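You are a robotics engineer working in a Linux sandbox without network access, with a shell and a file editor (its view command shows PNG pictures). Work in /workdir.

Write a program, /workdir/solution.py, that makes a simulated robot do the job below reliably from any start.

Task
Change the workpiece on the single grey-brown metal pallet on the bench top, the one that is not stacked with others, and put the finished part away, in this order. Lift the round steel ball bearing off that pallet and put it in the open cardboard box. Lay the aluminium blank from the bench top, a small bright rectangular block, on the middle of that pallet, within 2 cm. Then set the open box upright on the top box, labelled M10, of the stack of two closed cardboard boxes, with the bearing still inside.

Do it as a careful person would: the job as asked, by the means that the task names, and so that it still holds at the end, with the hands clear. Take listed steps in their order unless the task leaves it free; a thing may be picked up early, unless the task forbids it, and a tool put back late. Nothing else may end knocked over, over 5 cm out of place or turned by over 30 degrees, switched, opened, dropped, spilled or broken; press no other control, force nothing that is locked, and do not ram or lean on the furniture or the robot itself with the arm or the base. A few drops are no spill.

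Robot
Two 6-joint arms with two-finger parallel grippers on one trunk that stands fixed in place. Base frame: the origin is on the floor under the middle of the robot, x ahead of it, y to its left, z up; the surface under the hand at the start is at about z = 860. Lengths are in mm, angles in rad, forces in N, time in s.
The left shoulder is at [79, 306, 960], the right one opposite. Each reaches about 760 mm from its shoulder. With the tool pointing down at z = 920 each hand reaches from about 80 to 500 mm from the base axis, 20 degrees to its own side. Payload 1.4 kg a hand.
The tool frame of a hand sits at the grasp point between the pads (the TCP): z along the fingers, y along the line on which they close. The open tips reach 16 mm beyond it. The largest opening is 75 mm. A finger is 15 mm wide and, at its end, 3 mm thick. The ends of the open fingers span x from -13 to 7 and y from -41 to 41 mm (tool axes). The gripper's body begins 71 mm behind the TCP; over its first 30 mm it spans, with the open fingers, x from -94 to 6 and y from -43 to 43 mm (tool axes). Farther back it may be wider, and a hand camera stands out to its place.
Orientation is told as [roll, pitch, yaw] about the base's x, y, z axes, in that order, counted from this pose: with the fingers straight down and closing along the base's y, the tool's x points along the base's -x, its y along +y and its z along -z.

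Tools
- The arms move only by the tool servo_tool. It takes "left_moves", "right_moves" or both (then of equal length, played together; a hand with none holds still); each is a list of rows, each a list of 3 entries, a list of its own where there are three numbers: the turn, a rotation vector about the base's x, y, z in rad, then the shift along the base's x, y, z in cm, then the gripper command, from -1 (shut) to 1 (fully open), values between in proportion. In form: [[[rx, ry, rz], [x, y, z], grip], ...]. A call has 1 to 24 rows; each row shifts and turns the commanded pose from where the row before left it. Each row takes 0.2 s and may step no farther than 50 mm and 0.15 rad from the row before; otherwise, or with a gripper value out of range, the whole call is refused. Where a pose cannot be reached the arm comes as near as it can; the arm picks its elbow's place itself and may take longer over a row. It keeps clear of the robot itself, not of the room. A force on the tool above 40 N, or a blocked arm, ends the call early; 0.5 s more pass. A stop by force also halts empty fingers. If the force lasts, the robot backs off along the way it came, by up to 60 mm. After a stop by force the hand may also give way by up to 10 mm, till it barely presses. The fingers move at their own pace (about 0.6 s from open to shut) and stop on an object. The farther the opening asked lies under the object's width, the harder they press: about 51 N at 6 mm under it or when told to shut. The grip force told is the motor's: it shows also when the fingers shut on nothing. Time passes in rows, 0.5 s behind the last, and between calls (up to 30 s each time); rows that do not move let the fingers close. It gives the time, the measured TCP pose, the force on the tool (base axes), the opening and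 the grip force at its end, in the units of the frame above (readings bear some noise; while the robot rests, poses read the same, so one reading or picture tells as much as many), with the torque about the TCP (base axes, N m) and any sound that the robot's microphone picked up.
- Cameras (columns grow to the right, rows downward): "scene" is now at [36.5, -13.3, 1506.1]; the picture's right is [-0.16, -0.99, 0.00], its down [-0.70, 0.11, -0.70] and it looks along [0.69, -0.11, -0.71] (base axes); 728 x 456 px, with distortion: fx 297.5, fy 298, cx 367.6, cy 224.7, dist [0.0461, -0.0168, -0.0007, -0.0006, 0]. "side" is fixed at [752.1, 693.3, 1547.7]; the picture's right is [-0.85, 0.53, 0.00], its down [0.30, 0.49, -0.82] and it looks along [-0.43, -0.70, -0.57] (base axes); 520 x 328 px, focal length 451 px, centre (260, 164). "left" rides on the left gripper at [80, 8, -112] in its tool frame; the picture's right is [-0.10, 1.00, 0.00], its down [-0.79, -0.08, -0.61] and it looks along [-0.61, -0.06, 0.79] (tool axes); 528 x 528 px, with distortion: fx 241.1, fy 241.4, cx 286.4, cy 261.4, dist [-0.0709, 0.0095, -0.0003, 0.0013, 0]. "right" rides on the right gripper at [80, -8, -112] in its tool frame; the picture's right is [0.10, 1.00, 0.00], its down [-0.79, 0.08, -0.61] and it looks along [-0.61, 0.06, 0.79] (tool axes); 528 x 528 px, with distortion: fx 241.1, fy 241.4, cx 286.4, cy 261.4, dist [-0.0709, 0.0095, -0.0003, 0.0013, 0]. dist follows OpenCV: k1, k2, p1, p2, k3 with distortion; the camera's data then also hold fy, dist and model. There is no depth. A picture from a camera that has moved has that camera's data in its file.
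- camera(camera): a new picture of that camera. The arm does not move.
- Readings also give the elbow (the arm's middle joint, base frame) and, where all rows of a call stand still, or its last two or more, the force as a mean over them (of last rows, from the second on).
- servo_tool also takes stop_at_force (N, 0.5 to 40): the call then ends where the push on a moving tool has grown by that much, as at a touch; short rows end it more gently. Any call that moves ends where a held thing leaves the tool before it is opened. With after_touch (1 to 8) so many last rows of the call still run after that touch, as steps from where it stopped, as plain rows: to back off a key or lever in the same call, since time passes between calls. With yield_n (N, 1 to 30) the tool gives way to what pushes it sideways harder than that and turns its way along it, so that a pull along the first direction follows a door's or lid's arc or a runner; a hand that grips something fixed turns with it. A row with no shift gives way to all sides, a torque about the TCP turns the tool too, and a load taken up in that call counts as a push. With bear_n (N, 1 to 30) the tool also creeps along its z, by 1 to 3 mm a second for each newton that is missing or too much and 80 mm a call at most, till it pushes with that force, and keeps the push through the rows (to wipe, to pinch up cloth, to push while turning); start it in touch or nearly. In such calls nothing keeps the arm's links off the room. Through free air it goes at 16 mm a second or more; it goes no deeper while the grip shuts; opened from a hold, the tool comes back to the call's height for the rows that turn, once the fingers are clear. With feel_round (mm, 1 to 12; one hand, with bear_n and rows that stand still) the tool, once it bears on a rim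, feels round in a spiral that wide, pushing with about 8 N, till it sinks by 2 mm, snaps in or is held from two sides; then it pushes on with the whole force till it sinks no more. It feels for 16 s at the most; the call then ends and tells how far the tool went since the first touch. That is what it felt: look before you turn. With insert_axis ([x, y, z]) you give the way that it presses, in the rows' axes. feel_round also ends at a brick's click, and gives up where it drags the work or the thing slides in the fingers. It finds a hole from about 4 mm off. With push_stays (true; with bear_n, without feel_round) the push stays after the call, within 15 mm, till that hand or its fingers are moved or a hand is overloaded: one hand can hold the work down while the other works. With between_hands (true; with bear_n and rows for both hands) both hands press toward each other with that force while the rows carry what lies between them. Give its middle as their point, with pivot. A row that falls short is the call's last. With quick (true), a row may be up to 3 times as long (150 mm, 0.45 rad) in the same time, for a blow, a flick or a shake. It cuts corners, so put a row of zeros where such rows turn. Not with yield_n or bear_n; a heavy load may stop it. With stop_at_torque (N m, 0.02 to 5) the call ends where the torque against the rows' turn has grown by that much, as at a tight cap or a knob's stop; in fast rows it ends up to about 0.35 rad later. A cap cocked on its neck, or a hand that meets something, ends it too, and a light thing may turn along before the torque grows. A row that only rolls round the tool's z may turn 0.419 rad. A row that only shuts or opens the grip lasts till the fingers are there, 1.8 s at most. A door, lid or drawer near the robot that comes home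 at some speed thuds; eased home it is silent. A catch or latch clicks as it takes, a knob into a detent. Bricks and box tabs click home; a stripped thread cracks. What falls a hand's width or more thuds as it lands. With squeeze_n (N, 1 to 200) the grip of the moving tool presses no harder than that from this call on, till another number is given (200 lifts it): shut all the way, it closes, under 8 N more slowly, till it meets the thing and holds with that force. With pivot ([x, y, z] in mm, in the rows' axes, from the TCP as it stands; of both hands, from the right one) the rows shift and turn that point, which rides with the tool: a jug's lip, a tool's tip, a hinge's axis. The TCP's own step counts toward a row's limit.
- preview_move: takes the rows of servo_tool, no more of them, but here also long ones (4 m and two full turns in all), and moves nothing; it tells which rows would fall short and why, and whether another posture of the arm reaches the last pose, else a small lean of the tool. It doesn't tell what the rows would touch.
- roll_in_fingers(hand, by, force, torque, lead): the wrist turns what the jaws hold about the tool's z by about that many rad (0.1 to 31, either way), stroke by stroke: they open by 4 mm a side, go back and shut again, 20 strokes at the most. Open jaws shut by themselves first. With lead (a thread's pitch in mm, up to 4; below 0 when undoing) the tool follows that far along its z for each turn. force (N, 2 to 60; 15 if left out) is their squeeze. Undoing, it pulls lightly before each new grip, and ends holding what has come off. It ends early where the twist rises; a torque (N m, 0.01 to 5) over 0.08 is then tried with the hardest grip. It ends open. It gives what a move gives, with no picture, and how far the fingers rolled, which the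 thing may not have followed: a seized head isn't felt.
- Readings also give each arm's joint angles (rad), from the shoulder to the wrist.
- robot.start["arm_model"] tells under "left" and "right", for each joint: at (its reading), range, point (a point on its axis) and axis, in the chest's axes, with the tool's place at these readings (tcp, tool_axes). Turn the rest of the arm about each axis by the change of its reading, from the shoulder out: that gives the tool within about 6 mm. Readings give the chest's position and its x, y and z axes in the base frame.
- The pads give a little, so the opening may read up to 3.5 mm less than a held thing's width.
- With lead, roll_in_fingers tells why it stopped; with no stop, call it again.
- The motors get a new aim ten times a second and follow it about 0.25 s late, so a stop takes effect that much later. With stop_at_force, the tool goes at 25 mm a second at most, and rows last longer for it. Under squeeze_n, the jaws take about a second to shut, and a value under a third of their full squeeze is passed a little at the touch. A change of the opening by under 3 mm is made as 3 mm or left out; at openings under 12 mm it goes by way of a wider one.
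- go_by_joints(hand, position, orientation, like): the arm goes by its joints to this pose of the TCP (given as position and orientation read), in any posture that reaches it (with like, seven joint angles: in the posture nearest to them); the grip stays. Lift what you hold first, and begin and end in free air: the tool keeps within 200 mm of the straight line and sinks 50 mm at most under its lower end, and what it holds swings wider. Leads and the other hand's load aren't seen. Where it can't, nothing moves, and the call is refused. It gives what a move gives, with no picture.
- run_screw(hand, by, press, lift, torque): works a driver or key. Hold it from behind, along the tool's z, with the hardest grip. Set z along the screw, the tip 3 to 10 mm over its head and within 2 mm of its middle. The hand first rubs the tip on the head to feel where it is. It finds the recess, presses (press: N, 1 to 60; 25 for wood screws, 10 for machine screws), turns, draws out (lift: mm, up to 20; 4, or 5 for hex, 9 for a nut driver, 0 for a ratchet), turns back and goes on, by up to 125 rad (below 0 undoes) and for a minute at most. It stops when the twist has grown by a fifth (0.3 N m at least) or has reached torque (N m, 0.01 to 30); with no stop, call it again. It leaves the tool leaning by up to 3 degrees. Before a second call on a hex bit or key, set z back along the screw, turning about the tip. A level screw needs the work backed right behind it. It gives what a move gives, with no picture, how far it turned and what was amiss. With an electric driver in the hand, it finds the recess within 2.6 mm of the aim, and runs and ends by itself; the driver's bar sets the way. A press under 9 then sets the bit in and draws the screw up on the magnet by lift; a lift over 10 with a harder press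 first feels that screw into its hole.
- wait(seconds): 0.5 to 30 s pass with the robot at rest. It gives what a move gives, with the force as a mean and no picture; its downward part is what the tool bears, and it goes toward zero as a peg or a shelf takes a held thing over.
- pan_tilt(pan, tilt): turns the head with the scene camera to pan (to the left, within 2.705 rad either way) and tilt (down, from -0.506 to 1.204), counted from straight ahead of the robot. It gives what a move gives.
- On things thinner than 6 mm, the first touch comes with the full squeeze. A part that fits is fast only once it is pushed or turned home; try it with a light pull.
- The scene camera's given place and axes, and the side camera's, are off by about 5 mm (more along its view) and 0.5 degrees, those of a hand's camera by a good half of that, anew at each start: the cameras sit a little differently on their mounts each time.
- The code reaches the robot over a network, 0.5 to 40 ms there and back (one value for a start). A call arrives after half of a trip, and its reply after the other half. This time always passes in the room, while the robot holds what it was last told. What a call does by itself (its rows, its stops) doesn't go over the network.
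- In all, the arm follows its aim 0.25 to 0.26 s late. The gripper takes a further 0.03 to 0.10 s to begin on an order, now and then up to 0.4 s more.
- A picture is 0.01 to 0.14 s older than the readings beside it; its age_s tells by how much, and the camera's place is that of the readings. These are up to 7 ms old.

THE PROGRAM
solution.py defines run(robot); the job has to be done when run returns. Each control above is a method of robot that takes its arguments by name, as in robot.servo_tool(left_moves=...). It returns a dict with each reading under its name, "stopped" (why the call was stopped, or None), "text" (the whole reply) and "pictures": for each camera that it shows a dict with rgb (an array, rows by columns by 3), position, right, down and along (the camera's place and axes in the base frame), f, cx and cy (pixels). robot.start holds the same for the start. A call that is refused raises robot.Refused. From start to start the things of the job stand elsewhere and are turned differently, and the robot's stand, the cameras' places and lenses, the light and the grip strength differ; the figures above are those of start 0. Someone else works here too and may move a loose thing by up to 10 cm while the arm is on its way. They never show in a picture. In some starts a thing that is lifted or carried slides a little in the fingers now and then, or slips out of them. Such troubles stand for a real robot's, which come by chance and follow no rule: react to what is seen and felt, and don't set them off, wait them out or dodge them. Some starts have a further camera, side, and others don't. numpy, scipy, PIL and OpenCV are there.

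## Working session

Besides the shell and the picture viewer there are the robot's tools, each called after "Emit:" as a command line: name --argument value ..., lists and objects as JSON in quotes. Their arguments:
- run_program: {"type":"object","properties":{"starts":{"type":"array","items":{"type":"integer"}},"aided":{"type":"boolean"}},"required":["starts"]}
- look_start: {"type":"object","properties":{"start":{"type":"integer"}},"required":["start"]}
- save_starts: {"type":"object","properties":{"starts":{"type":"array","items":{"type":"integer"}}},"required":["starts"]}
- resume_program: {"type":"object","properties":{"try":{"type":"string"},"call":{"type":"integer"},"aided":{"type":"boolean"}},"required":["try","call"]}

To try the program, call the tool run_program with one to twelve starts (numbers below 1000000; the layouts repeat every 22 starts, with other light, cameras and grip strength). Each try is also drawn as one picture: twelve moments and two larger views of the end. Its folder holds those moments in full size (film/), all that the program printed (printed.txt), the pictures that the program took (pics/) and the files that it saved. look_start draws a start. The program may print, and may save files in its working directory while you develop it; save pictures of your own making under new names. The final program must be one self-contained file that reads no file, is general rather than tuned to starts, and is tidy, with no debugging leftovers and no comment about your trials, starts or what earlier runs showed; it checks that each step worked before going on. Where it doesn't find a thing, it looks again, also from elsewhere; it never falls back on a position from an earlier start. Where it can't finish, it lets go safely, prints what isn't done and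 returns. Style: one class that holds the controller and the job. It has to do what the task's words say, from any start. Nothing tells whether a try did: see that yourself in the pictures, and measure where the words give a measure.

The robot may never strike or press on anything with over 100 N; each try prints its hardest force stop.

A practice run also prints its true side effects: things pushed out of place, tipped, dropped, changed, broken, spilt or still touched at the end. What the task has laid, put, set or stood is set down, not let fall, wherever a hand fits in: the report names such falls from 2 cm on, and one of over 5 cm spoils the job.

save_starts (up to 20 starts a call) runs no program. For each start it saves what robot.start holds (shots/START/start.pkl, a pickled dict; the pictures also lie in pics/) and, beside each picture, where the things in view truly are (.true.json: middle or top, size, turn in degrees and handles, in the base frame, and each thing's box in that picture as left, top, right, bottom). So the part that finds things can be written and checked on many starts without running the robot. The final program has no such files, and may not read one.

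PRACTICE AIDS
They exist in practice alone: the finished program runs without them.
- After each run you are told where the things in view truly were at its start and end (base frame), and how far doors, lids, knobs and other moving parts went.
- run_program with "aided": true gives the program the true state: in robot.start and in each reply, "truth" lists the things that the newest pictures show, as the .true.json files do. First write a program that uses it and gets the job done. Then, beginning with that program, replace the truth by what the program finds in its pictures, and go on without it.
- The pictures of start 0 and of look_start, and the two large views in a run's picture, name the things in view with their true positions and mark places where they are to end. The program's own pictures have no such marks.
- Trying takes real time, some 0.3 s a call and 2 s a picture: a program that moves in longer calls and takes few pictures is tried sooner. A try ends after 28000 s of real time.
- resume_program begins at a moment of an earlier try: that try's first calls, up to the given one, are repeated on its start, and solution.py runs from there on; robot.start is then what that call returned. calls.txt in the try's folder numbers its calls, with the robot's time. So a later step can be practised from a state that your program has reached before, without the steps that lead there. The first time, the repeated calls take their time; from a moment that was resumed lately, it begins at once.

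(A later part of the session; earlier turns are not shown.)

```bash
cd /workdir/dev; cat p2_see.py
```

```text
class Setback(Exception):
    """A step did not go as planned."""


class PalletChange:
    """The controller and the job."""

    def __init__(self, robot):
        self.robot = robot
        self.readings = dict(robot.start)
        self.random = np.random.default_rng(0)
        self.things = {}
        self.held = {hand: None for hand in SIDES}
        self.opening = {hand: FULL_OPENING for hand in SIDES}
        self.way_out = {hand: [] for hand in SIDES}
        self.gauged = set()
        self.shifts = 0
        self.view = self.chart = None
        self.errors = {name: np.zeros(6) for name in SLOTS if name not in SIZES}
        self.covariance = np.eye(6 * len(SLOTS))
        for name in self.errors:
            self.forget(name, FIRST_SPREAD.get(name, FIRST_SPREAD[name.split()[1]]))

    # ------------------------------------------------------------------ what is known

    def forget(self, name, spread):
        """Cut a slot of the state loose from the others and give it this uncertainty."""
        slot = SLOT[name]
        self.covariance[slot, :] = self.covariance[:, slot] = 0
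        self.covariance[slot, slot] = np.diag(np.square(spread))

    def loosen(self, name, spread):
        self.covariance[SLOT[name], SLOT[name]] += np.diag(np.square(spread))

    def suppose(self, name, frame, shift=12.0, spin=6 * DEG):
        """Take a thing to rest level at about this pose."""
        self.things[name] = pose(frame[:3, 3], turn(2, yaw_of(frame)))
        self.forget(name, (shift, shift, 0.4, 0.1 * DEG, 0.1 * DEG, 0.1 * DEG if name == "bearing" else spin))

    def read_pose(self, hand):
        axes = Rotation.from_euler("xyz", self.readings[hand + "_orientation"]).as_matrix()
        return pose(self.readings[hand + "_position"], axes @ FINGERS_DOWN)

    def true_pose(self, hand, read=None, errors=None):
        """Where the tool really is when its pose reads so."""
        read = self.read_pose(hand) if read is None else read
        errors = errors or self.errors
        joints = inverse(hand, read)
        bend = difference(forward(hand, joints)[3], forward(hand, joints + errors[hand + " joints"])[3])
        return nudged(read, bend + errors[hand + " drift"])

    def reading_for(self, hand, target):
        """What the tool's pose has to read for the tool to be at target."""
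        read = target
        for _ in range(4):
            read = nudged(read, difference(self.true_pose(hand, read), target))
        return read

    def joints_for(self, hand, tools):
        """The angles at which the joints really stand when the tool is at these poses."""
        drift = self.errors[hand + " drift"]
        back = Rotation.from_rotvec(-drift[3:]).as_matrix()
        return inverse(hand, pose(tools[..., :3, 3] - drift[:3], back @ tools[..., :3, :3]))

    def sensitivity(self, frames_of, camera):
        """How the poses frames_of(errors) change with the errors of the head or of an arm."""
        frames = frames_of(self.errors)
        link = np.zeros((6 * len(frames), len(self.covariance)))
        for part in self.errors:
            if part.split()[0] == camera:
                for k, step in enumerate(1e-4 * np.eye(6)):
                    changed = frames_of({**self.errors, part: self.errors[part] + step})
                    link[:, SLOT[part].start + k] = np.concatenate(list(map(difference, frames, changed))) / 1e-4
        return link

    def carry_along(self, hand):
        """A held thing goes with the hand and is about as uncertain as it."""
        held = self.held[hand]
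        self.things[held.name] = self.true_pose(hand) @ held.grip
        link = np.eye(len(self.covariance))
        link[SLOT[held.name]] = self.sensitivity(lambda errors: [self.true_pose(hand, errors=errors) @ held.grip], hand)
        self.covariance = link @ self.covariance @ link.T
        self.slacken(hand, CREEP)

    def slacken(self, hand, spread):
        """Allow for the held thing to have moved between the pads by about this much, in tool axes."""
        held, tool = self.held[hand], self.true_pose(hand)
        slides = np.array([difference(tool @ held.grip, tool @ nudged(np.eye(4), step) @ held.grip)
                           for step in np.diag(spread)])
        self.covariance[SLOT[held.name], SLOT[held.name]] += slides.T @ slides

    # ------------------------------------------------------------------ pictures

    def take_view(self, camera):
        picture = self.robot.camera(camera=camera)["pictures"][camera]
        light = np.log(cv2.GaussianBlur(picture["rgb"].astype(np.float32), (0, 0), 0.8) + 20)
        tones = np.dstack([light.mean(2), 1.5 * (light[..., 0] - light[..., 2])])
        axes = Rotation.from_matrix(np.array([picture["right"], picture["down"], picture["along"]]).T)
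        view = SimpleNamespace(
            camera=camera, rgb=picture["rgb"], tones=tones,
            grain=float(np.median(np.linalg.norm(np.diff(tones, axis=1), axis=2))),
            given=pose(picture["position"], axes.as_matrix()),
            focal=np.array([picture["f"], picture.get("fy", picture["f"])]),
            centre=np.array([picture["cx"], picture["cy"]]),
            distortion=np.array(picture.get("dist", np.zeros(5)), float))
        view.covered = self.robot_mask(view)
        return view

    def camera_pose(self, view, errors=None):
        errors = errors or self.errors
        if view.camera not in SIDES:
            return view.given @ nudged(np.eye(4), errors["scene mount"])
        mount = np.linalg.inv(self.read_pose(view.camera)) @ view.given
        return self.true_pose(view.camera, errors=errors) @ mount @ nudged(np.eye(4), errors[view.camera + " mount"])

    @staticmethod
    def project(view, eye, points):
        """Pixels of base-frame points for a camera at the pose eye."""
        local = (points - eye[:3, 3]) @ eye[:3, :3]
        depth = np.maximum(local[..., 2], 1e-3)
        x, y = local[..., 0] / depth, local[..., 1] / depth
        k1, k2, p1, p2, k3 = view.distortion
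        r2 = np.minimum(x * x + y * y, 3.0)
        gain = 1 + r2 * (k1 + r2 * (k2 + r2 * k3))
        bent = np.stack([x * gain + 2 * p1 * x * y + p2 * (r2 + 2 * x * x),
                         y * gain + 2 * p2 * x * y + p1 * (r2 + 2 * y * y)], -1)
        return np.clip(bent * view.focal + view.centre, -5000, 5000)

    def robot_mask(self, view):
        """The pixels that the robot's own hands and arms cover."""
        mask = np.zeros(view.rgb.shape[:2], np.uint8)
        eye = self.camera_pose(view)
        for hand in SIDES:
            tool = self.true_pose(hand)
            for part in hand_sections(self.readings[hand + "_gripper_width"]):
                for near, far in zip(part, part[1:]):
                    corners = outward(tool, np.r_[near, far])
                    corners = corners[inward(eye, corners)[:, 2] > 15]
                    if len(corners) > 2:
                        pixels = self.project(view, eye, corners).astype(np.int32)
                        cv2.fillConvexPoly(mask, cv2.convexHull(pixels), 1)
            if hand != view.camera:
                middles, radii = self.arm_balls(hand, tool)
                for pixel, local, radius in zip(self.project(view, eye, middles), inward(eye, middles), radii):
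                    if local[2] > max(2 * radius, 0.5 * np.hypot(*local[:2])):
                        cv2.circle(mask, (int(pixel[0]), int(pixel[1])), int(view.focal[0] * radius / local[2]), 1, -1)
        return cv2.dilate(mask, np.ones((9, 9), np.uint8)) > 0

    def arm_balls(self, hand, tool):
        """Balls that enclose the arm, the wrist and the hand camera, at these tool poses."""
        elbow, _, wrist, _ = forward(hand, self.joints_for(hand, tool))
        upper_arm = arm_base(hand) + np.linspace(0, 1, 6)[:, None] * (elbow[..., None, :3, 3] - arm_base(hand))
        forearm = outward(elbow, [(x, 0, FOREARM[2] - 10) for x in np.linspace(0, FOREARM[0], 6)])
        linkage = np.concatenate([upper_arm, forearm, outward(wrist, [(0, 0, 0), (0, 0, 37), (65, 0, 15)])], -2)
        camera = outward(tool, [(x, 8 * SIDES[hand] * x / 84, -119) for x in (0, 15, 30, 45, 60, 84)])
        radii = [40, 40, 40, 40, 45, 60] + [55, 42, 36, 34, 34, 48] + [34, 38, 48] + [8] * 5 + [17]
        return np.concatenate([linkage + self.errors[hand + " drift"][:3], camera], -2), np.array(radii, float)

    # ------------------------------------------------------------------ fitting models to a picture

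    @staticmethod
    def hidden(points, eye, frames):
        """Which points lie behind a thing as seen from the camera."""
        behind = np.zeros(len(points), bool)
        for name, frame in frames.items():
            local = inward(frame, points)
            way = inward(frame, eye[None, :3, 3]) - local
            way[np.abs(way) < 1e-6] = 1e-6
            for middle, half in BLOCKS.get(name, ()):
                a, b = (middle - half + 0.3 - local) / way, (middle + half - 0.3 - local) / way
                behind |= np.maximum(np.minimum(a, b).max(1), 0) < np.minimum(np.maximum(a, b).min(1), 1)
        return behind

    def visible_edges(self, view, eye, frames, names):
        """The edge samples of these models that the camera can see, with their owners' numbers."""
        samples, owners = [], []
        for number, name in enumerate(names):
            rows = finger_edges(self.readings[view.camera + "_gripper_width"]) if name == "fingers" else EDGES[name]
            rows = rows @ frames[name][:3, :3].T
            rows[:, 0] += frames[name][:3, 3]
            local = inward(eye, rows[:, 0])
            pixels = self.project(view, eye, rows[:, 0])
            shown = (local[:, 2] > 20) & (np.hypot(local[:, 0], local[:, 1]) < 1.6 * local[:, 2])
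            shown &= np.all((pixels > 4) & (pixels < np.array(view.covered.shape[::-1]) - 5), 1)
            if name != "fingers":
                shown[shown] = ~view.covered[pixels[shown, 1].astype(int), pixels[shown, 0].astype(int)]
            shown[shown] = ~self.hidden(rows[shown, 0], eye, frames)
            samples.append(rows[shown])
            owners.append(np.full(shown.sum(), number))
        return np.concatenate(samples), np.concatenate(owners)

    def match_edges(self, view, eye, samples, reach):
        """Search across each edge sample, up to reach pixels, for the edge in the picture."""
        points = samples[:, 0]
        pixels = self.project(view, eye, points)
        piece = (self.project(view, eye, points + 0.01 * samples[:, 1]) - pixels) * 100
        along = unit(piece)
        across = along[:, ::-1] * (-1, 1)
        darker = np.sign(((self.project(view, eye, points + 0.01 * samples[:, 2]) - pixels) * across).sum(1))
        offsets = np.arange(-reach - 1, reach + 1.1, 0.5)
        profile = 0
        for aside in (-1.5, 0, 1.5):
            grid = ((pixels + aside * along)[:, None] + offsets[:, None] * across[:, None]).astype(np.float32)
            profile = profile + cv2.remap(view.tones, grid, None, cv2.INTER_LINEAR, borderMode=cv2.BORDER_REPLICATE) / 3
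        slope, offsets = profile[:, 2:] - profile[:, :-2], offsets[1:-1]
        strength = np.where(darker[:, None] == 0, np.linalg.norm(slope, axis=2), -darker[:, None] * slope[..., 0])
        before, here, after = strength[:, :-2], strength[:, 1:-1], strength[:, 2:]
        faint = max(0.015, 1.6 * view.grain)
        clarity = np.where((here >= before) & (here >= after) & (here > faint), here / (np.abs(here) + 3 * faint), 0)
        best = np.arange(len(points)), (clarity * np.exp(-0.5 * (offsets[1:-1] / reach) ** 2)).argmax(1)
        curve = np.minimum(before[best] - 2 * here[best] + after[best], -1e-6)
        miss = offsets[1:-1][best[1]] + np.clip(0.25 * (before[best] - after[best]) / curve, -0.25, 0.25)
        pull = np.stack([((self.project(view, eye, points + step) - pixels) * across).sum(1) / 0.01
                         for step in 0.01 * np.eye(3)], 1)
        return SimpleNamespace(miss=miss, clarity=clarity[best], pull=pull, length=np.linalg.norm(piece, axis=1),
                               spot=pixels + miss[:, None] * across, along=along, across=across)

    @staticmethod
    def own_length(match):
        """The length of picture edge that falls to each sample; samples on the same stretch share it."""
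        along, across = (np.abs(way @ match.spot.T - (way * match.spot).sum(1)[:, None])
                         for way in (match.along, match.across))
        same = (across < 1.5) & (np.abs(match.along @ match.along.T) > 0.9)
        overlap = np.clip(np.add.outer(match.length, match.length) / 2 - along, 0, np.minimum.outer(*[match.length] * 2))
        return match.length ** 2 / np.maximum((same * overlap).sum(1), match.length + 1e-6)

    def refine(self, view, names, frames, certainty, steps, reach):
        """Move the camera and the named models from these steps on till their edges fit."""
        for reach in [r for r in (24, 16, 10, 6, 4, 3, 3) if r <= max(reach, 4)] + [0]:
            moved = {**self.things, **{name: nudged(frame, step)
                                       for name, frame, step in zip(names, frames[1:], steps.reshape(-1, 6)[1:])}}
            eye = nudged(frames[0], steps[:6])
            samples, owners = self.visible_edges(view, eye, moved, names)
            if len(samples) < 8:
                return None
            match = self.match_edges(view, eye, samples, reach or 3)
            tolerance = 0.6 + 0.3 * np.linalg.norm(match.pull, axis=1)
            if not reach:
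                break
            effect = np.zeros((len(samples), len(steps)))
            effect[:, :6] = -np.c_[match.pull, np.cross(samples[:, 0] - eye[:3, 3], match.pull)]
            for number, name in enumerate(names):
                own = owners == number
                lever = samples[own, 0] - moved[name][:3, 3]
                effect[own, 6 * number + 6:6 * number + 12] = np.c_[match.pull[own], np.cross(lever, match.pull[own])]
            scale = np.maximum(tolerance, reach / 5)
            change = np.zeros(len(steps))
            for _ in range(6):
                weight = match.clarity * np.minimum(match.length / 8, 1) / (scale ** 2 + (match.miss - effect @ change) ** 2)
                information = effect.T @ (effect * weight[:, None]) + certainty
                change = np.linalg.solve(information, effect.T @ (weight * match.miss) - certainty @ steps)
            steps = steps + change
        fits = (match.clarity > 0) * np.exp(-0.5 * (match.miss / (1.3 * tolerance)) ** 2)
        length = np.bincount(owners, match.length, len(names))
        share = np.bincount(owners, match.length * fits, len(names)) / np.maximum(length, 1)
        support = np.minimum(self.own_length(match) / 8, 4) * (fits * (0.5 + match.clarity) - 0.4)
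        merit = support.sum() - 0.5 * steps @ certainty @ steps
        return SimpleNamespace(steps=steps, information=information, merit=merit,
                               share=dict(zip(names, share)), length=dict(zip(names, length)))

    def fit(self, view, names):
        """The best fit of the named things to a picture, given what is known so far."""
        def own_frames(errors):
            tool = [self.true_pose(view.camera, errors=errors)] if view.camera in SIDES else []
            return [self.camera_pose(view, errors)] + tool

        frames = own_frames(self.errors)
        link = np.r_[self.sensitivity(own_frames, view.camera), np.zeros((6 * len(names), len(self.covariance)))]
        for name in names:
            link[6 * len(frames):6 * len(frames) + 6, SLOT[name]] = np.eye(6)
            frames.append(self.things[name])
        names = ["fingers"] * (view.camera in SIDES) + list(names)
        prior = link @ self.covariance @ link.T
        prior += np.diag(np.tile([0.3 ** 2] * 3 + [(0.03 * DEG) ** 2] * 3, len(frames)))
        certainty = np.linalg.inv(prior)

        guesses = self.random.standard_normal((24, len(prior))) @ np.linalg.cholesky(prior).T
        guesses[0] = 0
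        doubt = self.pixel_doubt(view, names, frames, guesses)
        tries = [self.refine(view, names, frames, certainty, guess, (2 + number % 2) * doubt)
                 for number, guess in enumerate(guesses[:int(np.clip(1.5 * doubt, 3, 24))])]
        tries.append(self.refine(view, names, frames, certainty, guesses[0], 4))
        best = max((found for found in tries if found), key=lambda found: found.merit, default=None)
        if best:
            best.gain, best.prior = self.covariance @ link.T @ certainty, prior
        return best

    def pixel_doubt(self, view, names, frames, guesses):
        """By how many pixels the least certain model in view may be off."""
        samples, owners = self.visible_edges(view, frames[0], {**self.things, **dict(zip(names, frames[1:]))}, names)
        doubt = 2.0
        for number in set(owners):
            frame = frames[number + 1]
            local = inward(frame, samples[owners == number, 0])
            pixels = [self.project(view, nudged(frames[0], guess[0]), outward(nudged(frame, guess[number + 1]), local))
                      for guess in guesses.reshape(len(guesses), -1, 6)]
            doubt = max(doubt, np.median(np.linalg.norm(np.std(pixels, 0), axis=1)))
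        return doubt

    def accept(self, found):
        """Take a fit into the state."""
        change = found.gain @ found.steps
        self.covariance -= found.gain @ (found.prior - np.linalg.inv(found.information)) @ found.gain.T
        self.covariance = (self.covariance + self.covariance.T) / 2
        for name in self.errors:
            self.errors[name] = self.errors[name] + change[SLOT[name]]
        for name in self.things:
            self.things[name] = nudged(self.things[name], change[SLOT[name]])

    # ------------------------------------------------------------------ finding things from the head

    def top_view(self, view, height, region, scale):
        """A region of the picture as seen from straight above on the plane at this height."""
        x, y = (centre + np.arange(-span / 2, span / 2, scale) for centre, span in zip(*region))
        points = np.stack([*np.meshgrid(x, y, indexing="ij"), np.full((len(x), len(y)), float(height))], -1)
        grid = self.project(view, self.camera_pose(view), points).astype(np.float32)
        tones = cv2.remap(view.tones, grid, None, cv2.INTER_LINEAR, borderMode=cv2.BORDER_REPLICATE)
        shown = cv2.remap((~view.covered).astype(np.uint8), grid, None, cv2.INTER_NEAREST) > 0
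        return SimpleNamespace(points=points, light=tones[..., 0], warmth=tones[..., 1], shown=shown, scale=scale)

    def bench_tone(self, view):
        """Lightness and warmth of the bare bench top."""
        top = self.top_view(view, BENCH, ((600, 0), (360, 700)), 5)
        shown = top.shown | (top.shown.sum() < 50)
        light, warmth = top.light[shown], top.warmth[shown]
        cool = (warmth <= np.percentile(warmth, 60)) & (light >= np.percentile(light, 30))
        return np.median(light[cool]), np.median(warmth[cool])

    def candidates(self, view, name, foot, region, count=4):
        """The likeliest poses of a thing that stands at the height foot, by outline and colour."""
        top = self.top_view(view, foot + SIZES[name][2], region, 1.5 if name in ("blank", "bearing") else 3.0)
        light, warmth = self.bench_tone(view)
        light, warmth = top.light - light, top.warmth - warmth
        reach = int(np.hypot(*SIZES[name][:2]) / 2 / top.scale) + 6
        if name == "bearing":
            scores = [self.ring_score(top, reach)]
        else:
            colour = {"pallet": np.clip(np.minimum(warmth - 0.1, 0.7 - warmth) / 0.08, -1, 1),
                      "blank": np.clip(np.minimum(light / 0.15, (0.3 - warmth) / 0.1), -1, 1)
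                      }.get(name, np.clip((warmth - 0.6) / 0.1, -1, 1))
            scores = self.outline_scores(top, name, reach, (colour * top.shown).astype(np.float32))
        score, angle = np.max(scores, 0), np.argmax(scores, 0) * np.pi / len(scores)
        found = []
        for _ in range(count):
            row, column = np.unravel_index(score.argmax(), score.shape)
            found.append((score[row, column], pose((*top.points[row, column, :2], foot), turn(2, angle[row, column]))))
            cv2.circle(score, (int(column), int(row)), int(20 / top.scale), -9, -1)
        return found

    @staticmethod
    def outline_scores(top, name, reach, colour):
        """For each turn of a thing, how well its outline and colour suit each place of a top view."""
        gx, gy = (np.dstack([cv2.Sobel(tone, cv2.CV_32F, dx, 1 - dx) for tone in (top.light, top.warmth)]) / 8
                  for dx in (0, 1))
        power = (gx ** 2 + gy ** 2).sum(2) + (0.012 * top.scale) ** 2
        lines = [cv2.GaussianBlur(part.sum(2) / power * top.shown, (0, 0), 1.0) for part in (gx ** 2 - gy ** 2, 2 * gx * gy)]
        rim = edge_samples(ring(outline(name), 0), top.scale / 2)
        scores = []
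        for angle in np.arange(0, 180, 4) * DEG:
            points, pieces = rim[:, 0] @ turn(2, angle).T, rim[:, 1] @ turn(2, angle).T
            cells = np.round(points[:, :2] / top.scale).astype(int) + reach
            double = 2 * np.arctan2(pieces[:, 1], pieces[:, 0]) + np.pi
            kernels = np.zeros((3, 2 * reach + 1, 2 * reach + 1), np.float32)
            np.add.at(kernels[0], tuple(cells.T), np.cos(double) / len(cells))
            np.add.at(kernels[1], tuple(cells.T), np.sin(double) / len(cells))
            cv2.fillConvexPoly(kernels[2], cv2.convexHull(cells[:, ::-1].astype(np.int32)), 1)
            around = cv2.dilate(kernels[2], np.ones((9, 9), np.uint8)) - kernels[2]
            kernels[2] = 0.3 * kernels[2] / kernels[2].sum() - 0.15 * around / around.sum()
            scores.append(sum(cv2.filter2D(image, -1, kernel) for image, kernel in zip(lines + [colour], kernels)))
        return scores

    @staticmethod
    def ring_score(top, reach):
        """How much each place of a top view looks like the middle of the bearing's dark seal."""
        x, y = np.mgrid[-reach:reach + 1, -reach:reach + 1] * top.scale
        radius, sector = np.hypot(x, y), np.floor(np.arctan2(y, x) / (np.pi / 4)) % 8
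        inner, outer = SEAL_RADII

        def band(middle, part):
            kernel = (np.exp(-0.5 * ((radius - middle) / 1.0) ** 2) * (sector == part)).astype(np.float32)
            return cv2.filter2D(top.light, -1, kernel / kernel.sum())
        dips = []
        for part in range(8):
            seal = band((inner + outer) / 2, part)
            dips += [band(inner - 2.5, part) - seal, band(outer + 2.5, part) - seal]
        return np.mean(np.clip(np.array(dips) / 0.12, -1, 1), 0) * top.shown
```

```bash
cd /workdir/dev; cat p3_plan.py
```

```text
    # ------------------------------------------------------------------ planning

    def joint_margin(self, hand, tools):
        """How far the joints stay from their limits and the arm from full stretch."""
        joints = self.joints_for(hand, tools) - self.errors[hand + " joints"]
        return np.minimum((joints - JOINT_LOW) * JOINT_WEIGHT, JOINT_HIGH - joints).min(-1)

    def clearance(self, hand, tools, opening, things, floor=None):
        """The least distance of hand and arm from the things; the fingers may come down on floor."""
        points = outward(tools, hand_points(opening))
        if floor is not None:
            points[..., 2] = np.maximum(points[..., 2], floor + 18)
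        middles, radii = self.arm_balls(hand, tools)
        points = np.concatenate([points, middles], -2)
        nearest = points[..., 2] - BENCH
        for name, frame in things.items():
            nearest = np.minimum(nearest, distance_to(name, frame, points))
        return (nearest - np.r_[np.zeros(points.shape[-2] - len(radii)), radii]).min(-1)

    def easiest(self, hand, options, cost, opening, things, floor=None):
        """Of options, each a run of tool poses, the best one's number and its ease (1 is ample, 0 none)."""
        ease = np.minimum(self.joint_margin(hand, options).min(1) / 0.18, 1)
        order = np.argsort(cost - ease)
        order = order[ease[order] > 0]
        best, best_ease, best_worth = None, -1.0, -np.inf
        for first in range(0, min(len(order), 240), 16):
            batch = order[first:first + 16]
            if ease[batch[0]] - cost[batch[0]] <= best_worth:
                break
            room = self.clearance(hand, options[batch], opening, things, floor).min(1)
            for number, value in zip(batch, np.minimum(ease[batch], (room - 3) / 14)):
                if value > 0 and value - cost[number] > best_worth:
                    best, best_ease, best_worth = number, value, value - cost[number]
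        return best, best_ease

    @staticmethod
    def without(things, *names):
        return {name: frame for name, frame in things.items() if name not in names}

    def plan_pick(self, hand, name, things, tilt_wanted):
        """How to take the bearing or the blank with the fingertips: a pose above it and one at it."""
        thing = things[name]
        headings = np.arange(0, 360, 10) * DEG if name == "bearing" else yaw_of(thing) + np.arange(4) * np.pi / 2
        heading, tilt, lean = combinations(headings, np.arange(0, 46, 4) * DEG, np.array([0, 8, 16]) * DEG)
        axes = tool_axes(heading, tilt)
        place = thing[:3, 3] - axes @ PINCH
        place[:, 2] = thing[2, 3] + TIP_GAP[name] - (axes @ TIP)[:, 2]
        at = pose(place, axes)
        above = backed_off(at, 70.0, 70 * lean, lean)
        lengthwise = (name == "blank") & (np.abs(np.sin(heading - yaw_of(thing))) > 0.5)
        cost = (0.9 * np.abs(tilt - tilt_wanted) + 0.3 * lean + 0.45 * lengthwise
                + 0.08 * np.abs(inverse(hand, at)[:, 5]))
        best = SimpleNamespace(ease=-1.0, worth=-np.inf)
        for wide in set(lengthwise):
            chosen = np.flatnonzero(lengthwise == wide)
            width = SIZES[name][0 if wide else 1]
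            opening = min(width + 24, FULL_OPENING)
            options = np.stack([above, backed_off(at, 35.0, 35 * lean, lean / 2), at], 1)[chosen]
            number, ease = self.easiest(hand, options, cost[chosen], opening, self.without(things, name), thing[2, 3])
            if number is not None and ease - cost[chosen[number]] > best.worth:
                k = chosen[number]
                best = SimpleNamespace(above=above[k], at=at[k], width=width, opening=opening, tilt=tilt[k],
                                       ease=ease, worth=ease - cost[k])
        return best

    def plan_lay(self, hand, name, things, spots, spot_cost, rise, grip=None):
        """How to lay a small thing on one of the spots; grip is its pose in the tool, if held already."""
        tilts = np.arange(0, 42, 4) * DEG
        if grip is not None:
            level = np.arctan2(-grip[0, 2], -grip[2, 2])
            tilts = level + np.arange(-24, 25, 4) * DEG
            tilts = tilts[tilts > -10 * DEG]
        toward = spots[0] - arm_base(hand)
        headings = np.arctan2(toward[1], toward[0]) + np.arange(-96, 97, 8) * DEG
        spot, heading, tilt, lean = combinations(np.arange(len(spots)), headings, tilts, np.array([0, 8, 16]) * DEG)
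        axes = tool_axes(heading, tilt)
        middle, lowest = PINCH, TIP[None]
        if grip is not None:
            middle = outward(grip, [(0, 0, SIZES[name][2] / 2)])[0]
            lowest = np.r_[lowest, outward(grip, BODIES[name])]
        place = spots[spot] - axes @ middle
        place[:, 2] = spots[spot, 2] - (axes @ lowest.T)[:, 2].min(1)
        at = pose(place, axes)
        above = backed_off(at, rise, 0.0, lean)
        cost = spot_cost[spot] + 0.3 * lean + 0.08 * np.abs(inverse(hand, at)[:, 5])
        cost += 0.4 * np.abs(tilt - 22 * DEG) if grip is None else 1.5 * np.abs(tilt - level)
        options = np.stack([above, backed_off(at, rise / 2, 0.0, lean / 2), at], 1)
        k, ease = self.easiest(hand, options, cost, SIZES[name][1] + 10, self.without(things, name), spots[0, 2])
        if k is None:
            return SimpleNamespace(ease=-1.0)
        return SimpleNamespace(above=above[k], at=at[k], tilt=tilt[k], ease=ease)

    def plan_into_box(self, hand, things, grip=None):
        x, y = combinations(np.arange(-36, 37, 12), np.arange(-24, 25, 12))
        spots = outward(things["box"], np.c_[x, y, np.full(len(x), WALL)])
        return self.plan_lay(hand, "bearing", things, spots, np.hypot(x, y) / 200, SIZES["box"][2] + 18.0, grip)

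    def plan_onto_pallet(self, hand, things, grip=None):
        spots = outward(things["pallet"], [(0, 0, SIZES["pallet"][2])])
        return self.plan_lay(hand, "blank", self.without(things, "bearing"), spots, np.zeros(1), 35.0, grip)

    def plan_aside(self, hand, things, grip=None):
        """How to lay the blank on bare bench top within easy reach, away from the gap between pallet and stack."""
        x, y = combinations(np.arange(300, 701, 20), np.arange(-600, 201, 20))
        spots = np.c_[x, y, np.full(len(x), BENCH)]
        from_gap = np.linalg.norm(spots - (things["pallet"] + things["lower box"])[:3, 3] / 2, axis=1)
        free = (self.bench_margin(spots) > 50) & (from_gap > 280)
        for name, frame in self.without(things, "blank").items():
            free &= distance_to(name, frame, spots) > 70
        stretch = np.maximum(np.linalg.norm((spots - arm_base(hand))[:, :2], axis=1) - 470, 0)
        cost = (np.linalg.norm(spots - things["blank"][:3, 3], axis=1) / 500 + stretch / 100)[free]
        nearest = np.argsort(cost)[:8]
        if not len(nearest):
            return SimpleNamespace(ease=-1.0)
        return self.plan_lay(hand, "blank", things, spots[free][nearest], cost[nearest], 60.0, grip)

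    def plan_bearing(self, things):
        """The way the right hand takes the bearing into the box."""
        drop = self.plan_into_box("right", things)
        if drop.ease <= 0:
            return drop
        pick = self.plan_pick("right", "bearing", things, drop.tilt)
        pick.ease = min(pick.ease, drop.ease)
        return pick

    def plan_blank(self, things, planner=None):
        """The way the right hand takes the blank onto the pallet, or to where another planner lays it."""
        lay = (planner or self.plan_onto_pallet)("right", things)
        return self.plan_pick("right", "blank", things, lay.tilt) if lay.ease > 0 else lay

    @staticmethod
    def wall_grips(offsets, depths):
        """Tool poses in the box's frame that pinch a wall, leaning along it, and how awkward each is."""
        length, width, height = SIZES["box"]
        quarter, side, offset, depth, tilt = combinations(np.arange(4), (-1, 1), offsets, depths, np.arange(16, 69, 4) * DEG)
        across = np.where(quarter % 2, length, width) / 2 - WALL / 2
        along = np.where(quarter % 2, width, length) / 2
        place = np.einsum("nij,jn->ni", turn(2, quarter * np.pi / 2), [offset * along, side * across, height - depth])
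        cost = 0.12 * (quarter % 2) + 0.6 * np.abs(offset) + 0.015 * (GRIP_DEPTH - depth) + 0.4 * np.maximum(tilt - 36 * DEG, 0)
        return pose(place, tool_axes(quarter * np.pi / 2, tilt)), cost

    def plan_grips(self, hand, things, offsets=(0.0,), depths=(GRIP_DEPTH,)):
        """The wall grips with which a hand can take the box where it stands, the best first."""
        grips, cost = self.wall_grips(offsets, depths)
        at = things["box"] @ grips
        picks = np.stack([backed_off(at, 62.0, 35.0), backed_off(at, 30.0, 15.0), raised(at, 20.0), at], 1)
        ease = np.minimum(self.joint_margin(hand, picks).min(1) / 0.18, 1)
        for k in np.flatnonzero(ease > 0):
            room = self.clearance(hand, picks[k], WALL_OPENING, self.without(things, "bearing")).min()
            ease[k] = min(ease[k], (room - 3) / 14)
        return [SimpleNamespace(hand=hand, grip=grips[k], ease=ease[k], cost=cost[k])
                for k in np.argsort(cost - ease) if ease[k] > 0]

    def plan_box(self, takes, things, goals, goal_cost):
        """By which of these ways to take the box it is best set at one of the goals."""
        best = SimpleNamespace(ease=-1.0, worth=-np.inf)
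        for take in takes:
            if take.ease - take.cost > best.worth:
                goal, ease = self.plan_set(take.hand, things, goals, goal_cost, take.grip)
                ease = min(ease, take.ease)
                if goal is not None and ease - take.cost - goal_cost[goal] > best.worth:
                    best = SimpleNamespace(hand=take.hand, grip=take.grip, goal=goals[goal], ease=ease,
                                           worth=ease - take.cost - goal_cost[goal])
        return best

    def plan_set(self, hand, things, goals, goal_cost, grip):
        """At which of the goals the box, held so, is set down and left most easily."""
        at = goals @ grip
        over = raised(at, CARRY_GAP if goals[0, 2, 3] > BENCH + 20 else 15.0)
        options = np.stack([backed_off(at, 50.0, 45.0), over, at], 1)
        return self.easiest(hand, options, goal_cost, WALL_OPENING, self.without(things, "box", "bearing"))

    @staticmethod
    def stack_goals(things):
        """Poses of the box on the top box; square on it is best."""
        angle = np.arange(0, 360, 7.5) * DEG
        goals = things["top box"] @ pose((0, 0, SIZES["top box"][2]), turn(2, angle))
        return goals, 0.25 * np.abs(np.sin(angle))

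    def plan_stacking(self, things):
        return self.plan_box(self.plan_grips("left", things), things, *self.stack_goals(things))

    def free_places(self, things):
        """Poses of the box on bare bench top, well off the other things."""
        x, y, angle = combinations(np.arange(400, 701, 12), np.arange(-150, 201, 12), np.arange(0, 180, 15) * DEG)
        places = pose(np.c_[x, y, np.full(len(x), BENCH)], turn(2, angle))
        x, y = combinations(np.linspace(-0.5, 0.5, 11), np.linspace(-0.5, 0.5, 9))
        foot = outward(places, np.c_[x * SIZES["box"][0], y * SIZES["box"][1], np.full(len(x), 8.0)])
        free = self.bench_margin(foot).min(1) > 12
        for name, frame in self.without(things, "box", *self.contents()).items():
            level = foot[free] * (1, 1, 0) + (0, 0, frame[2, 3] + 5)
            free[free] = distance_to(name, frame, level).min(1) > 22
        return places[free]

    def ease_of(self, things, steps, floor=0.0):
        """The ease of the hardest of these steps; anything under floor is as good as none."""
        planners = {BEARING_STEP: self.plan_bearing, BLANK_STEP: self.plan_blank, BOX_STEP: self.plan_stacking}
        ease = 1.0
        for step in steps:
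            if ease > floor:
                ease = min(ease, planners[step](things).ease)
        return max(ease, 0.0)

    def plan_shift(self, things, steps, at_least):
        """How to move the box to a place on the bench where these steps have at least this ease."""
        places = self.free_places(things)
        takes = {hand: self.plan_grips(hand, things, (0.0, -0.25, -0.45, -0.65), (GRIP_DEPTH, 14.0))[:24] for hand in SIDES}
        right, left = (places[:, :2, 3] - arm_base(hand)[:2] for hand in ("right", "left"))
        askew = np.abs(np.sin(yaw_of(places) - np.arctan2(left[:, 1], left[:, 0])))
        guess = (np.maximum(np.linalg.norm(right, axis=1) - 535, 0) / 50 + np.maximum(np.linalg.norm(left, axis=1) - 600, 0) / 80
                 + 0.25 * askew + np.linalg.norm(places[:, :3, 3] - things["box"][:3, 3], axis=1) / 600)
        best, best_worth = None, at_least
        for number in range(min(len(places), 60)):
            k = guess.argmin()
            close = np.linalg.norm(places[:, :3, 3] - places[k, :3, 3], axis=1) < 25
            guess[close] += 0.25 * np.cos(yaw_of(places[close]) - yaw_of(places[k])) ** 2
            guess[k] = np.inf
            there = self.ease_of({**things, "box": places[k]}, steps, best_worth)
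            if there <= best_worth:
                continue
            goals = places[k] @ pose((0, 0, 0), turn(2, [0, np.pi]))
            swing = 0.1 * (1 - np.cos(yaw_of(goals) - yaw_of(things["box"])))
            for hand in SIDES:
                plan = self.plan_box(takes[hand], things, goals, swing)
                plan.worth = min(there, 0.5 * plan.worth + 0.65, plan.ease + 0.2)
                if plan.ease > 0.1 and plan.worth > best_worth and self.carry_way(hand, things, plan.grip, plan.goal):
                    best, best_worth = plan, plan.worth
            if best_worth > 0.95 - number / 150:
                break
        return best

    def carry_way(self, hand, things, grip, goal):
        """Tool poses that take the box, upright, from where it is to just over the goal; None if there are none."""
        start, others = things["box"], self.without(things, "box", *self.contents())
        home = unit((arm_base(hand) - start[:3, 3]) * (1, 1, 0))
        aside = np.cross(home, (0, 0, 1))
        best, best_worth = None, 0.0
        for gap in (CARRY_GAP,) if goal[2, 3] > BENCH + 20 else (20.0, 60.0):
            end = raised(goal, gap)
            first = raised(start, max(BENCH + 20 - start[2, 3], 0))
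            for share, nearer, across in zip(*combinations((0, 1, 2, 4), (0, 30, 60, 100, 150), (0, -30, 30, -60, 60))):
                via = line(first, end, 5)[share]
                via[:3, 3] += nearer * home + across * aside
                via[2, 3] = max(end[2, 3], first[2, 3])
                overhang = max(70 - self.bench_margin(via[:3, 3]), 0)
                cost = gap / 200 + (nearer + abs(across)) / 1000 + overhang / 200
                if 1 - cost <= best_worth:
                    continue
                boxes = np.r_[line(first, via, 8), line(via, end, 8)]
                ease = min(self.joint_margin(hand, boxes @ grip).min() / 0.12, 1)
                if ease - cost <= best_worth:
                    continue
                points = outward(boxes, BODIES["box"])
                rooms = np.min([distance_to(name, frame, points).min(1) for name, frame in others.items()], 0)
                rooms = np.minimum(rooms, self.clearance(hand, boxes @ grip, WALL, others))
                ease = min(ease, 1 - self.lack_of_room(boxes, rooms, 28.0) / 30)
                if rooms.min() > min(rooms[0] - 1, 4) and ease - cost > best_worth:
                    best, best_worth = [first @ grip, via @ grip, end @ grip], ease - cost
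        return best

    @staticmethod
    def lack_of_room(way, rooms, ample):
        """By how much a way stays nearer to things than ample, though it has left its ends."""
        from_ends = np.linalg.norm(way[:, None, :3, 3] - way[[0, -1], :3, 3], axis=2)
        return (np.minimum((rooms[[0, -1]] + 0.15 * from_ends).min(1), ample) - rooms).max()

    def plan_peer(self, hand, spot):
        """A tool pose from which the hand's camera looks down on a spot as steeply as it can."""
        toward = spot[:3, 3] - arm_base(hand)
        distance, tilt = combinations(np.arange(220, 401, 30.0), np.arange(16, 49, 4) * DEG)
        axes = tool_axes(np.arctan2(toward[1], toward[0]), tilt)
        tools = pose(spot[:3, 3] - distance[:, None] * axes[:, :, 2] - axes @ HAND_CAMERA, axes)
        number, _ = self.easiest(hand, tools[:, None], 2 * tilt, FULL_OPENING, self.things)
        return LOOKOUTS[hand] if number is None else tools[number]

    def route(self, hand, goal):
        """Tool poses along a way by the joints to the goal that keeps off the things."""
        start = self.true_pose(hand)
        a, b = inverse(hand, start), inverse(hand, goal)
        held = self.held[hand]
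        things = self.without(self.things, held.name) if held else self.things
        lifted = [backed_off(line(start, goal, 5)[k], up, back, lean * DEG)
                  for up in (25.0, 60.0, 110.0, 170.0) for k in (0, 1, 2, 3, 4)
                  for back, lean in ((0.0, 0), (30.0, 10), (80.0, 20))]
        vias = np.r_[[(a + b) / 2], inverse(hand, np.array(lifted))[self.joint_margin(hand, np.array(lifted)) > 0.03]]
        share = np.linspace(0, 1, 12)[:, None]
        ways = forward(hand, np.concatenate([a + share * (vias - a)[:, None],
                                             vias[:, None] + share[1:] * (b - vias)[:, None]], 1))[3]
        lengths = np.linalg.norm(np.diff(ways[..., :3, 3], axis=1), axis=2).sum(1)
        best, best_lack = None, np.inf
        for way in ways[np.argsort(lengths)]:
            rooms = self.clearance(hand, way, self.width(hand), things)
            if held:
                points = outward(way @ held.grip, BODIES[held.name])
                rooms = np.minimum(rooms, self.bench_margin(points).min(1))
                for name, frame in things.items():
                    rooms = np.minimum(rooms, distance_to(name, frame, points).min(1))
            lack = self.lack_of_room(way, rooms, 22.0 if held else 40.0)
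            if not held:
                lack = max(lack, self.lack_of_room(way, (way[:, 2, 3] - BENCH) / 2, 65.0) * 2 - 10)
            if lack < best_lack:
                best, best_lack = way, lack
            if lack < 3:
                break
        return list(best[1:-1]) + [goal]
```

```bash
cd /workdir/dev; cat p4_look.py
```

```text
    # ------------------------------------------------------------------ looking

    def support_of(self, name, frame=None):
        """What a thing rests on, by its known pose or by this one; None if on nothing."""
        frame = self.things.get(name) if frame is None else frame
        if frame is None:
            return None
        for support, height in self.resting_heights(name).items():
            if abs(frame[2, 3] - height) < 3.5:
                if support not in self.things:
                    return support
                local = inward(self.things[support], frame[None, :3, 3])[0]
                if np.all(np.abs(local[:2]) < np.array(SIZES[support][:2]) / 2):
                    return support
        return None

    def resting_heights(self, name):
        """What a thing may rest on, with the height of its foot there."""
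        if name == "top box":
            return {"stack": BENCH + SIZES["lower box"][2]}
        supports = {"bearing": ("box", "pallet"), "blank": ("box", "pallet"), "box": ("top box",)}.get(name, ())
        heights = {support: self.things[support][2, 3] + (WALL if support == "box" else SIZES[support][2])
                   for support in supports if support in self.things}
        return {**heights, "bench": BENCH}

    def confirm(self, view):
        """Fit the known things to a picture; the names of those that it shows where they were expected."""
        eye = self.camera_pose(view)
        names = [name for name in self.things if len(self.visible_edges(view, eye, self.things, [name])[0]) > 4]
        while names:
            found = self.fit(view, names)
            if not found:
                break
            poor = [name for name in names if found.share[name] < GOOD_FIT]
            if not poor:
                self.accept(found)
                return {name for name in names if found.length[name] > 30}
            worst = min(found.share[name] for name in poor)
            names = [name for name in names if name not in poor or found.share[name] > worst + 0.15]
        return set()

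    def find(self, view, name):
        """Search a picture for a thing wherever it may rest; where it isn't found, nothing changes."""
        things, covariance = dict(self.things), self.covariance.copy()
        best, best_fit, best_worth = None, None, LEAST_WORTH[name]
        for support, foot in self.resting_heights(name).items():
            region = (self.things[support][:2, 3], (300, 300)) if support in things and name != "box" else WORK_AREA
            for score, frame in self.candidates(view, name, foot, region):
                if score + 1 > best_worth and self.support_of(name, frame) == support:
                    self.suppose(name, frame)
                    found = self.fit(view, [name])
                    if found and found.share[name] > GOOD_FIT and score + found.share[name] > best_worth:
                        best, best_fit, best_worth = frame, found, score + found.share[name]
        self.things, self.covariance = things, covariance
        if best is not None:
            contents = self.contents() if name == "box" else {}
            self.suppose(name, best)
            self.accept(best_fit)
            for inside, place in contents.items():
                self.suppose(inside, self.things["box"] @ place)
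        return best is not None

    def contents(self):
        """The things in the open box, with their poses in it."""
        return {name: np.linalg.inv(self.things["box"]) @ frame
                for name, frame in self.things.items() if self.support_of(name) == "box"}

    def find_lower_box(self, view):
        """The lower box lies under the top box, turned as the picture shows best."""
        def share(frame):
            self.suppose("lower box", frame, spin=10 * DEG)
            found = self.fit(view, ["lower box"])
            return found.share["lower box"] if found else 0
        under = raised(self.things["top box"], -SIZES["lower box"][2])
        self.suppose("lower box", max(under @ pose((0, 0, 0), turn(2, np.arange(0, 180, 30) * DEG)), key=share))
        self.confirm(view)

    def allow_slide(self, view, hand):
        """Take the held thing to have slid only where that suits the picture clearly better."""
        covariance = self.covariance.copy()
        firm = self.fit(view, [self.held[hand].name])
        self.slacken(hand, SLIDE)
        loose = self.fit(view, [self.held[hand].name])
        if firm and (not loose or loose.merit < firm.merit + CLEAR_GAIN):
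            self.covariance = covariance

    def look(self, camera, *wanted):
        """Refine what is known from a new picture and search it for wanted things; the names of all seen."""
        view = self.view = self.take_view(camera)
        carried = {held.name: hand for hand, held in self.held.items() if held}
        for name in self.without(self.things, *carried):
            self.loosen(name, np.multiply(RESTLESS, 1 if name in wanted else 0.3))
        for hand in carried.values():
            self.allow_slide(view, hand)
        seen = self.confirm(view)
        for name in wanted:
            if name not in seen and name not in carried and self.find(view, name):
                seen |= {name} | self.confirm(view)
        for name, hand in carried.items():
            if name in seen:
                self.held[hand].grip = np.linalg.inv(self.true_pose(hand)) @ self.things[name]
            else:
                self.carry_along(hand)
        return seen

    def survey(self):
        """Find all things anew with the head; look from elsewhere for what is missing."""
        for name, frame in list(self.things.items()):
            self.suppose(name, frame, 5.0, 2 * DEG)
        missing = [name for name in SIZES if name != "lower box"]
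        for number, (pan, tilt) in enumerate(HEAD_VIEWS):
            self.readings.update(self.robot.pan_tilt(pan=pan, tilt=tilt))
            missing = self.still_missing("scene", missing)
            if "top box" in self.things and "lower box" not in self.things:
                self.find_lower_box(self.view)
            if not number:
                self.chart_bench(self.view)
            if not missing:
                return
        for hand in ("right", "left"):
            self.travel(hand, LOOKOUTS[hand])
            missing = self.still_missing(hand, missing)
            if missing and "box" in self.things and "box" not in missing:
                self.travel(hand, self.plan_peer(hand, raised(self.things["box"], SIZES["box"][2])))
                missing = self.still_missing(hand, missing)
            self.park(hand)
            if not missing:
                return
        self.things = self.without(self.things, *missing)
        raise Setback("cannot find the " + " or the ".join(missing))

    def still_missing(self, camera, names):
        """Look for these things; those that are neither seen nor known to be hidden by the open box."""
        seen = self.look(camera, *names)
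        return [name for name in names
                if name not in seen and self.support_of(name) != "box" and name != self.support_of("box")]

    def chart_bench(self, view):
        """Note for each place how far it is from the bench's edge and from clutter; stains and shadows don't count."""
        top = self.top_view(view, BENCH, WORK_AREA, 4.0)
        slope = np.hypot(*(cv2.Sobel(top.light, cv2.CV_32F, dx, 1 - dx) for dx in (0, 1))) / 8 / top.scale
        known = self.hidden(top.points.reshape(-1, 3) + (0, 0, 1), self.camera_pose(view), self.things)
        from_known = ndimage.distance_transform_edt(~known.reshape(slope.shape)) * top.scale
        odd = (slope > 0.012) | (np.abs(top.warmth - self.bench_tone(view)[1]) > 0.3) | ~top.shown
        patches, count = ndimage.label(odd & (from_known > 12), np.ones((3, 3)))
        clutter = (np.bincount(patches.ravel()) > 30) & (ndimage.maximum(from_known, patches, range(count + 1)) > 55)
        patches, _ = ndimage.label((patches == 0) | ~clutter[patches])
        top.margin = ndimage.distance_transform_edt(patches == np.bincount(patches[patches > 0]).argmax()) * top.scale
        self.chart = top

    def bench_margin(self, points):
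        """How far points lie inside the bare bench top."""
        cells = np.round((points[..., :2] - self.chart.points[0, 0, :2]) / self.chart.scale).astype(int)
        cells = np.clip(cells, 0, np.array(self.chart.margin.shape) - 1)
        return self.chart.margin[cells[..., 0], cells[..., 1]]

    def gauge(self, hand):
        """Learn the errors of an arm and its camera from a look over the bench from high up."""
        for part in ("joints", "drift", "mount"):
            self.forget(f"{hand} {part}", FIRST_SPREAD[part])
        self.travel(hand, LOOKOUTS[hand])
        if not any(len(self.look(hand)) > 2 for _ in range(3)):
            raise Setback(f"the {hand} hand's camera doesn't make out the things")
        self.gauged.add(hand)

    # ------------------------------------------------------------------ moving

    def servo(self, hand, steps):
        """Play steps, each a shift and a turn, with the grip as it was last set."""
        grip = 2 * self.opening[hand] / FULL_OPENING - 1
        for first in range(0, len(steps), 24):
            part = np.array(steps[first:first + 24])
            rows = [[step[3:].tolist(), (step[:3] / 10).tolist(), grip] for step in part]
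            self.readings.update(self.robot.servo_tool(**{hand + "_moves": rows}))
            travelled = np.linalg.norm(part * (1, 1, 1, 150, 150, 150), axis=1).sum()
            self.loosen(hand + " drift", np.multiply(DRIFT, np.sqrt(0.03 + travelled / 200)))
            if self.held[hand]:
                self.carry_along(hand)
            if self.readings["stopped"]:
                raise Setback(f"the {hand} hand was stopped: {self.readings['stopped']}")

    def move(self, hand, way, pace):
        """Take the tool through these poses, by at most pace mm to a row."""
        reads = [self.read_pose(hand)] + [self.reading_for(hand, tool) for tool in way]
        steps = []
        for start, end in zip(reads, reads[1:]):
            step = difference(start, end)
            count = int(max(np.linalg.norm(step[:3]), 300 * np.linalg.norm(step[3:])) / pace) + 1
            steps += [step / count] * count
        self.servo(hand, steps)

    def settle(self, hand, target, tolerance=2.0):
        """Make up for what the soft joints leave undone."""
        for number in range(4):
            miss = difference(self.true_pose(hand), target)
            off = max(np.linalg.norm(miss[:3]), 90 * np.linalg.norm(miss[3:]))
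            if off < tolerance or number == 3:
                break
            self.move(hand, [target], SLOW)
        if off > 14:
            raise Setback(f"the {hand} hand stays {off:.0f} mm off its aim")

    def reach(self, hand, target, tolerance=2.0):
        self.move(hand, [target], SLOW)
        self.settle(hand, target, tolerance)

    def travel(self, hand, goal):
        self.move(hand, self.route(hand, goal), STEADY if self.held[hand] else BRISK)
        self.settle(hand, goal, 6.0)

    def set_opening(self, hand, opening):
        self.opening[hand] = min(opening, FULL_OPENING)
        self.servo(hand, [np.zeros(6)])

    def width(self, hand):
        return self.readings[hand + "_gripper_width"]

    def withdraw(self, hand):
        """Leave the work by the way that was noted on going in."""
        way, self.way_out[hand] = self.way_out[hand], []
        if way:
            self.move(hand, way, SLOW)
            self.settle(hand, way[-1], 7.0)

    def park(self, hand):
        self.withdraw(hand)
        if np.linalg.norm(difference(self.read_pose(hand), PARKS[hand])[:3]) > 40:
            self.move(hand, self.route(hand, PARKS[hand]), BRISK)

    def lower_till_rest(self, hand, expected, deepest):
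        """Sink in small steps till the tool no longer follows; above the expected height, make sure of it."""
        heights = [self.true_pose(hand)[2, 3]]
        while heights[-1] > deepest:
            self.servo(hand, [np.array([0, 0, -3.0, 0, 0, 0])])
            heights.append(self.true_pose(hand)[2, 3])
            steps = 2 if heights[-1] < expected + 5 else 4
            if len(heights) > steps and heights[-1 - steps] - heights[-1] < 1.1 * steps:
                return True
        return False
```

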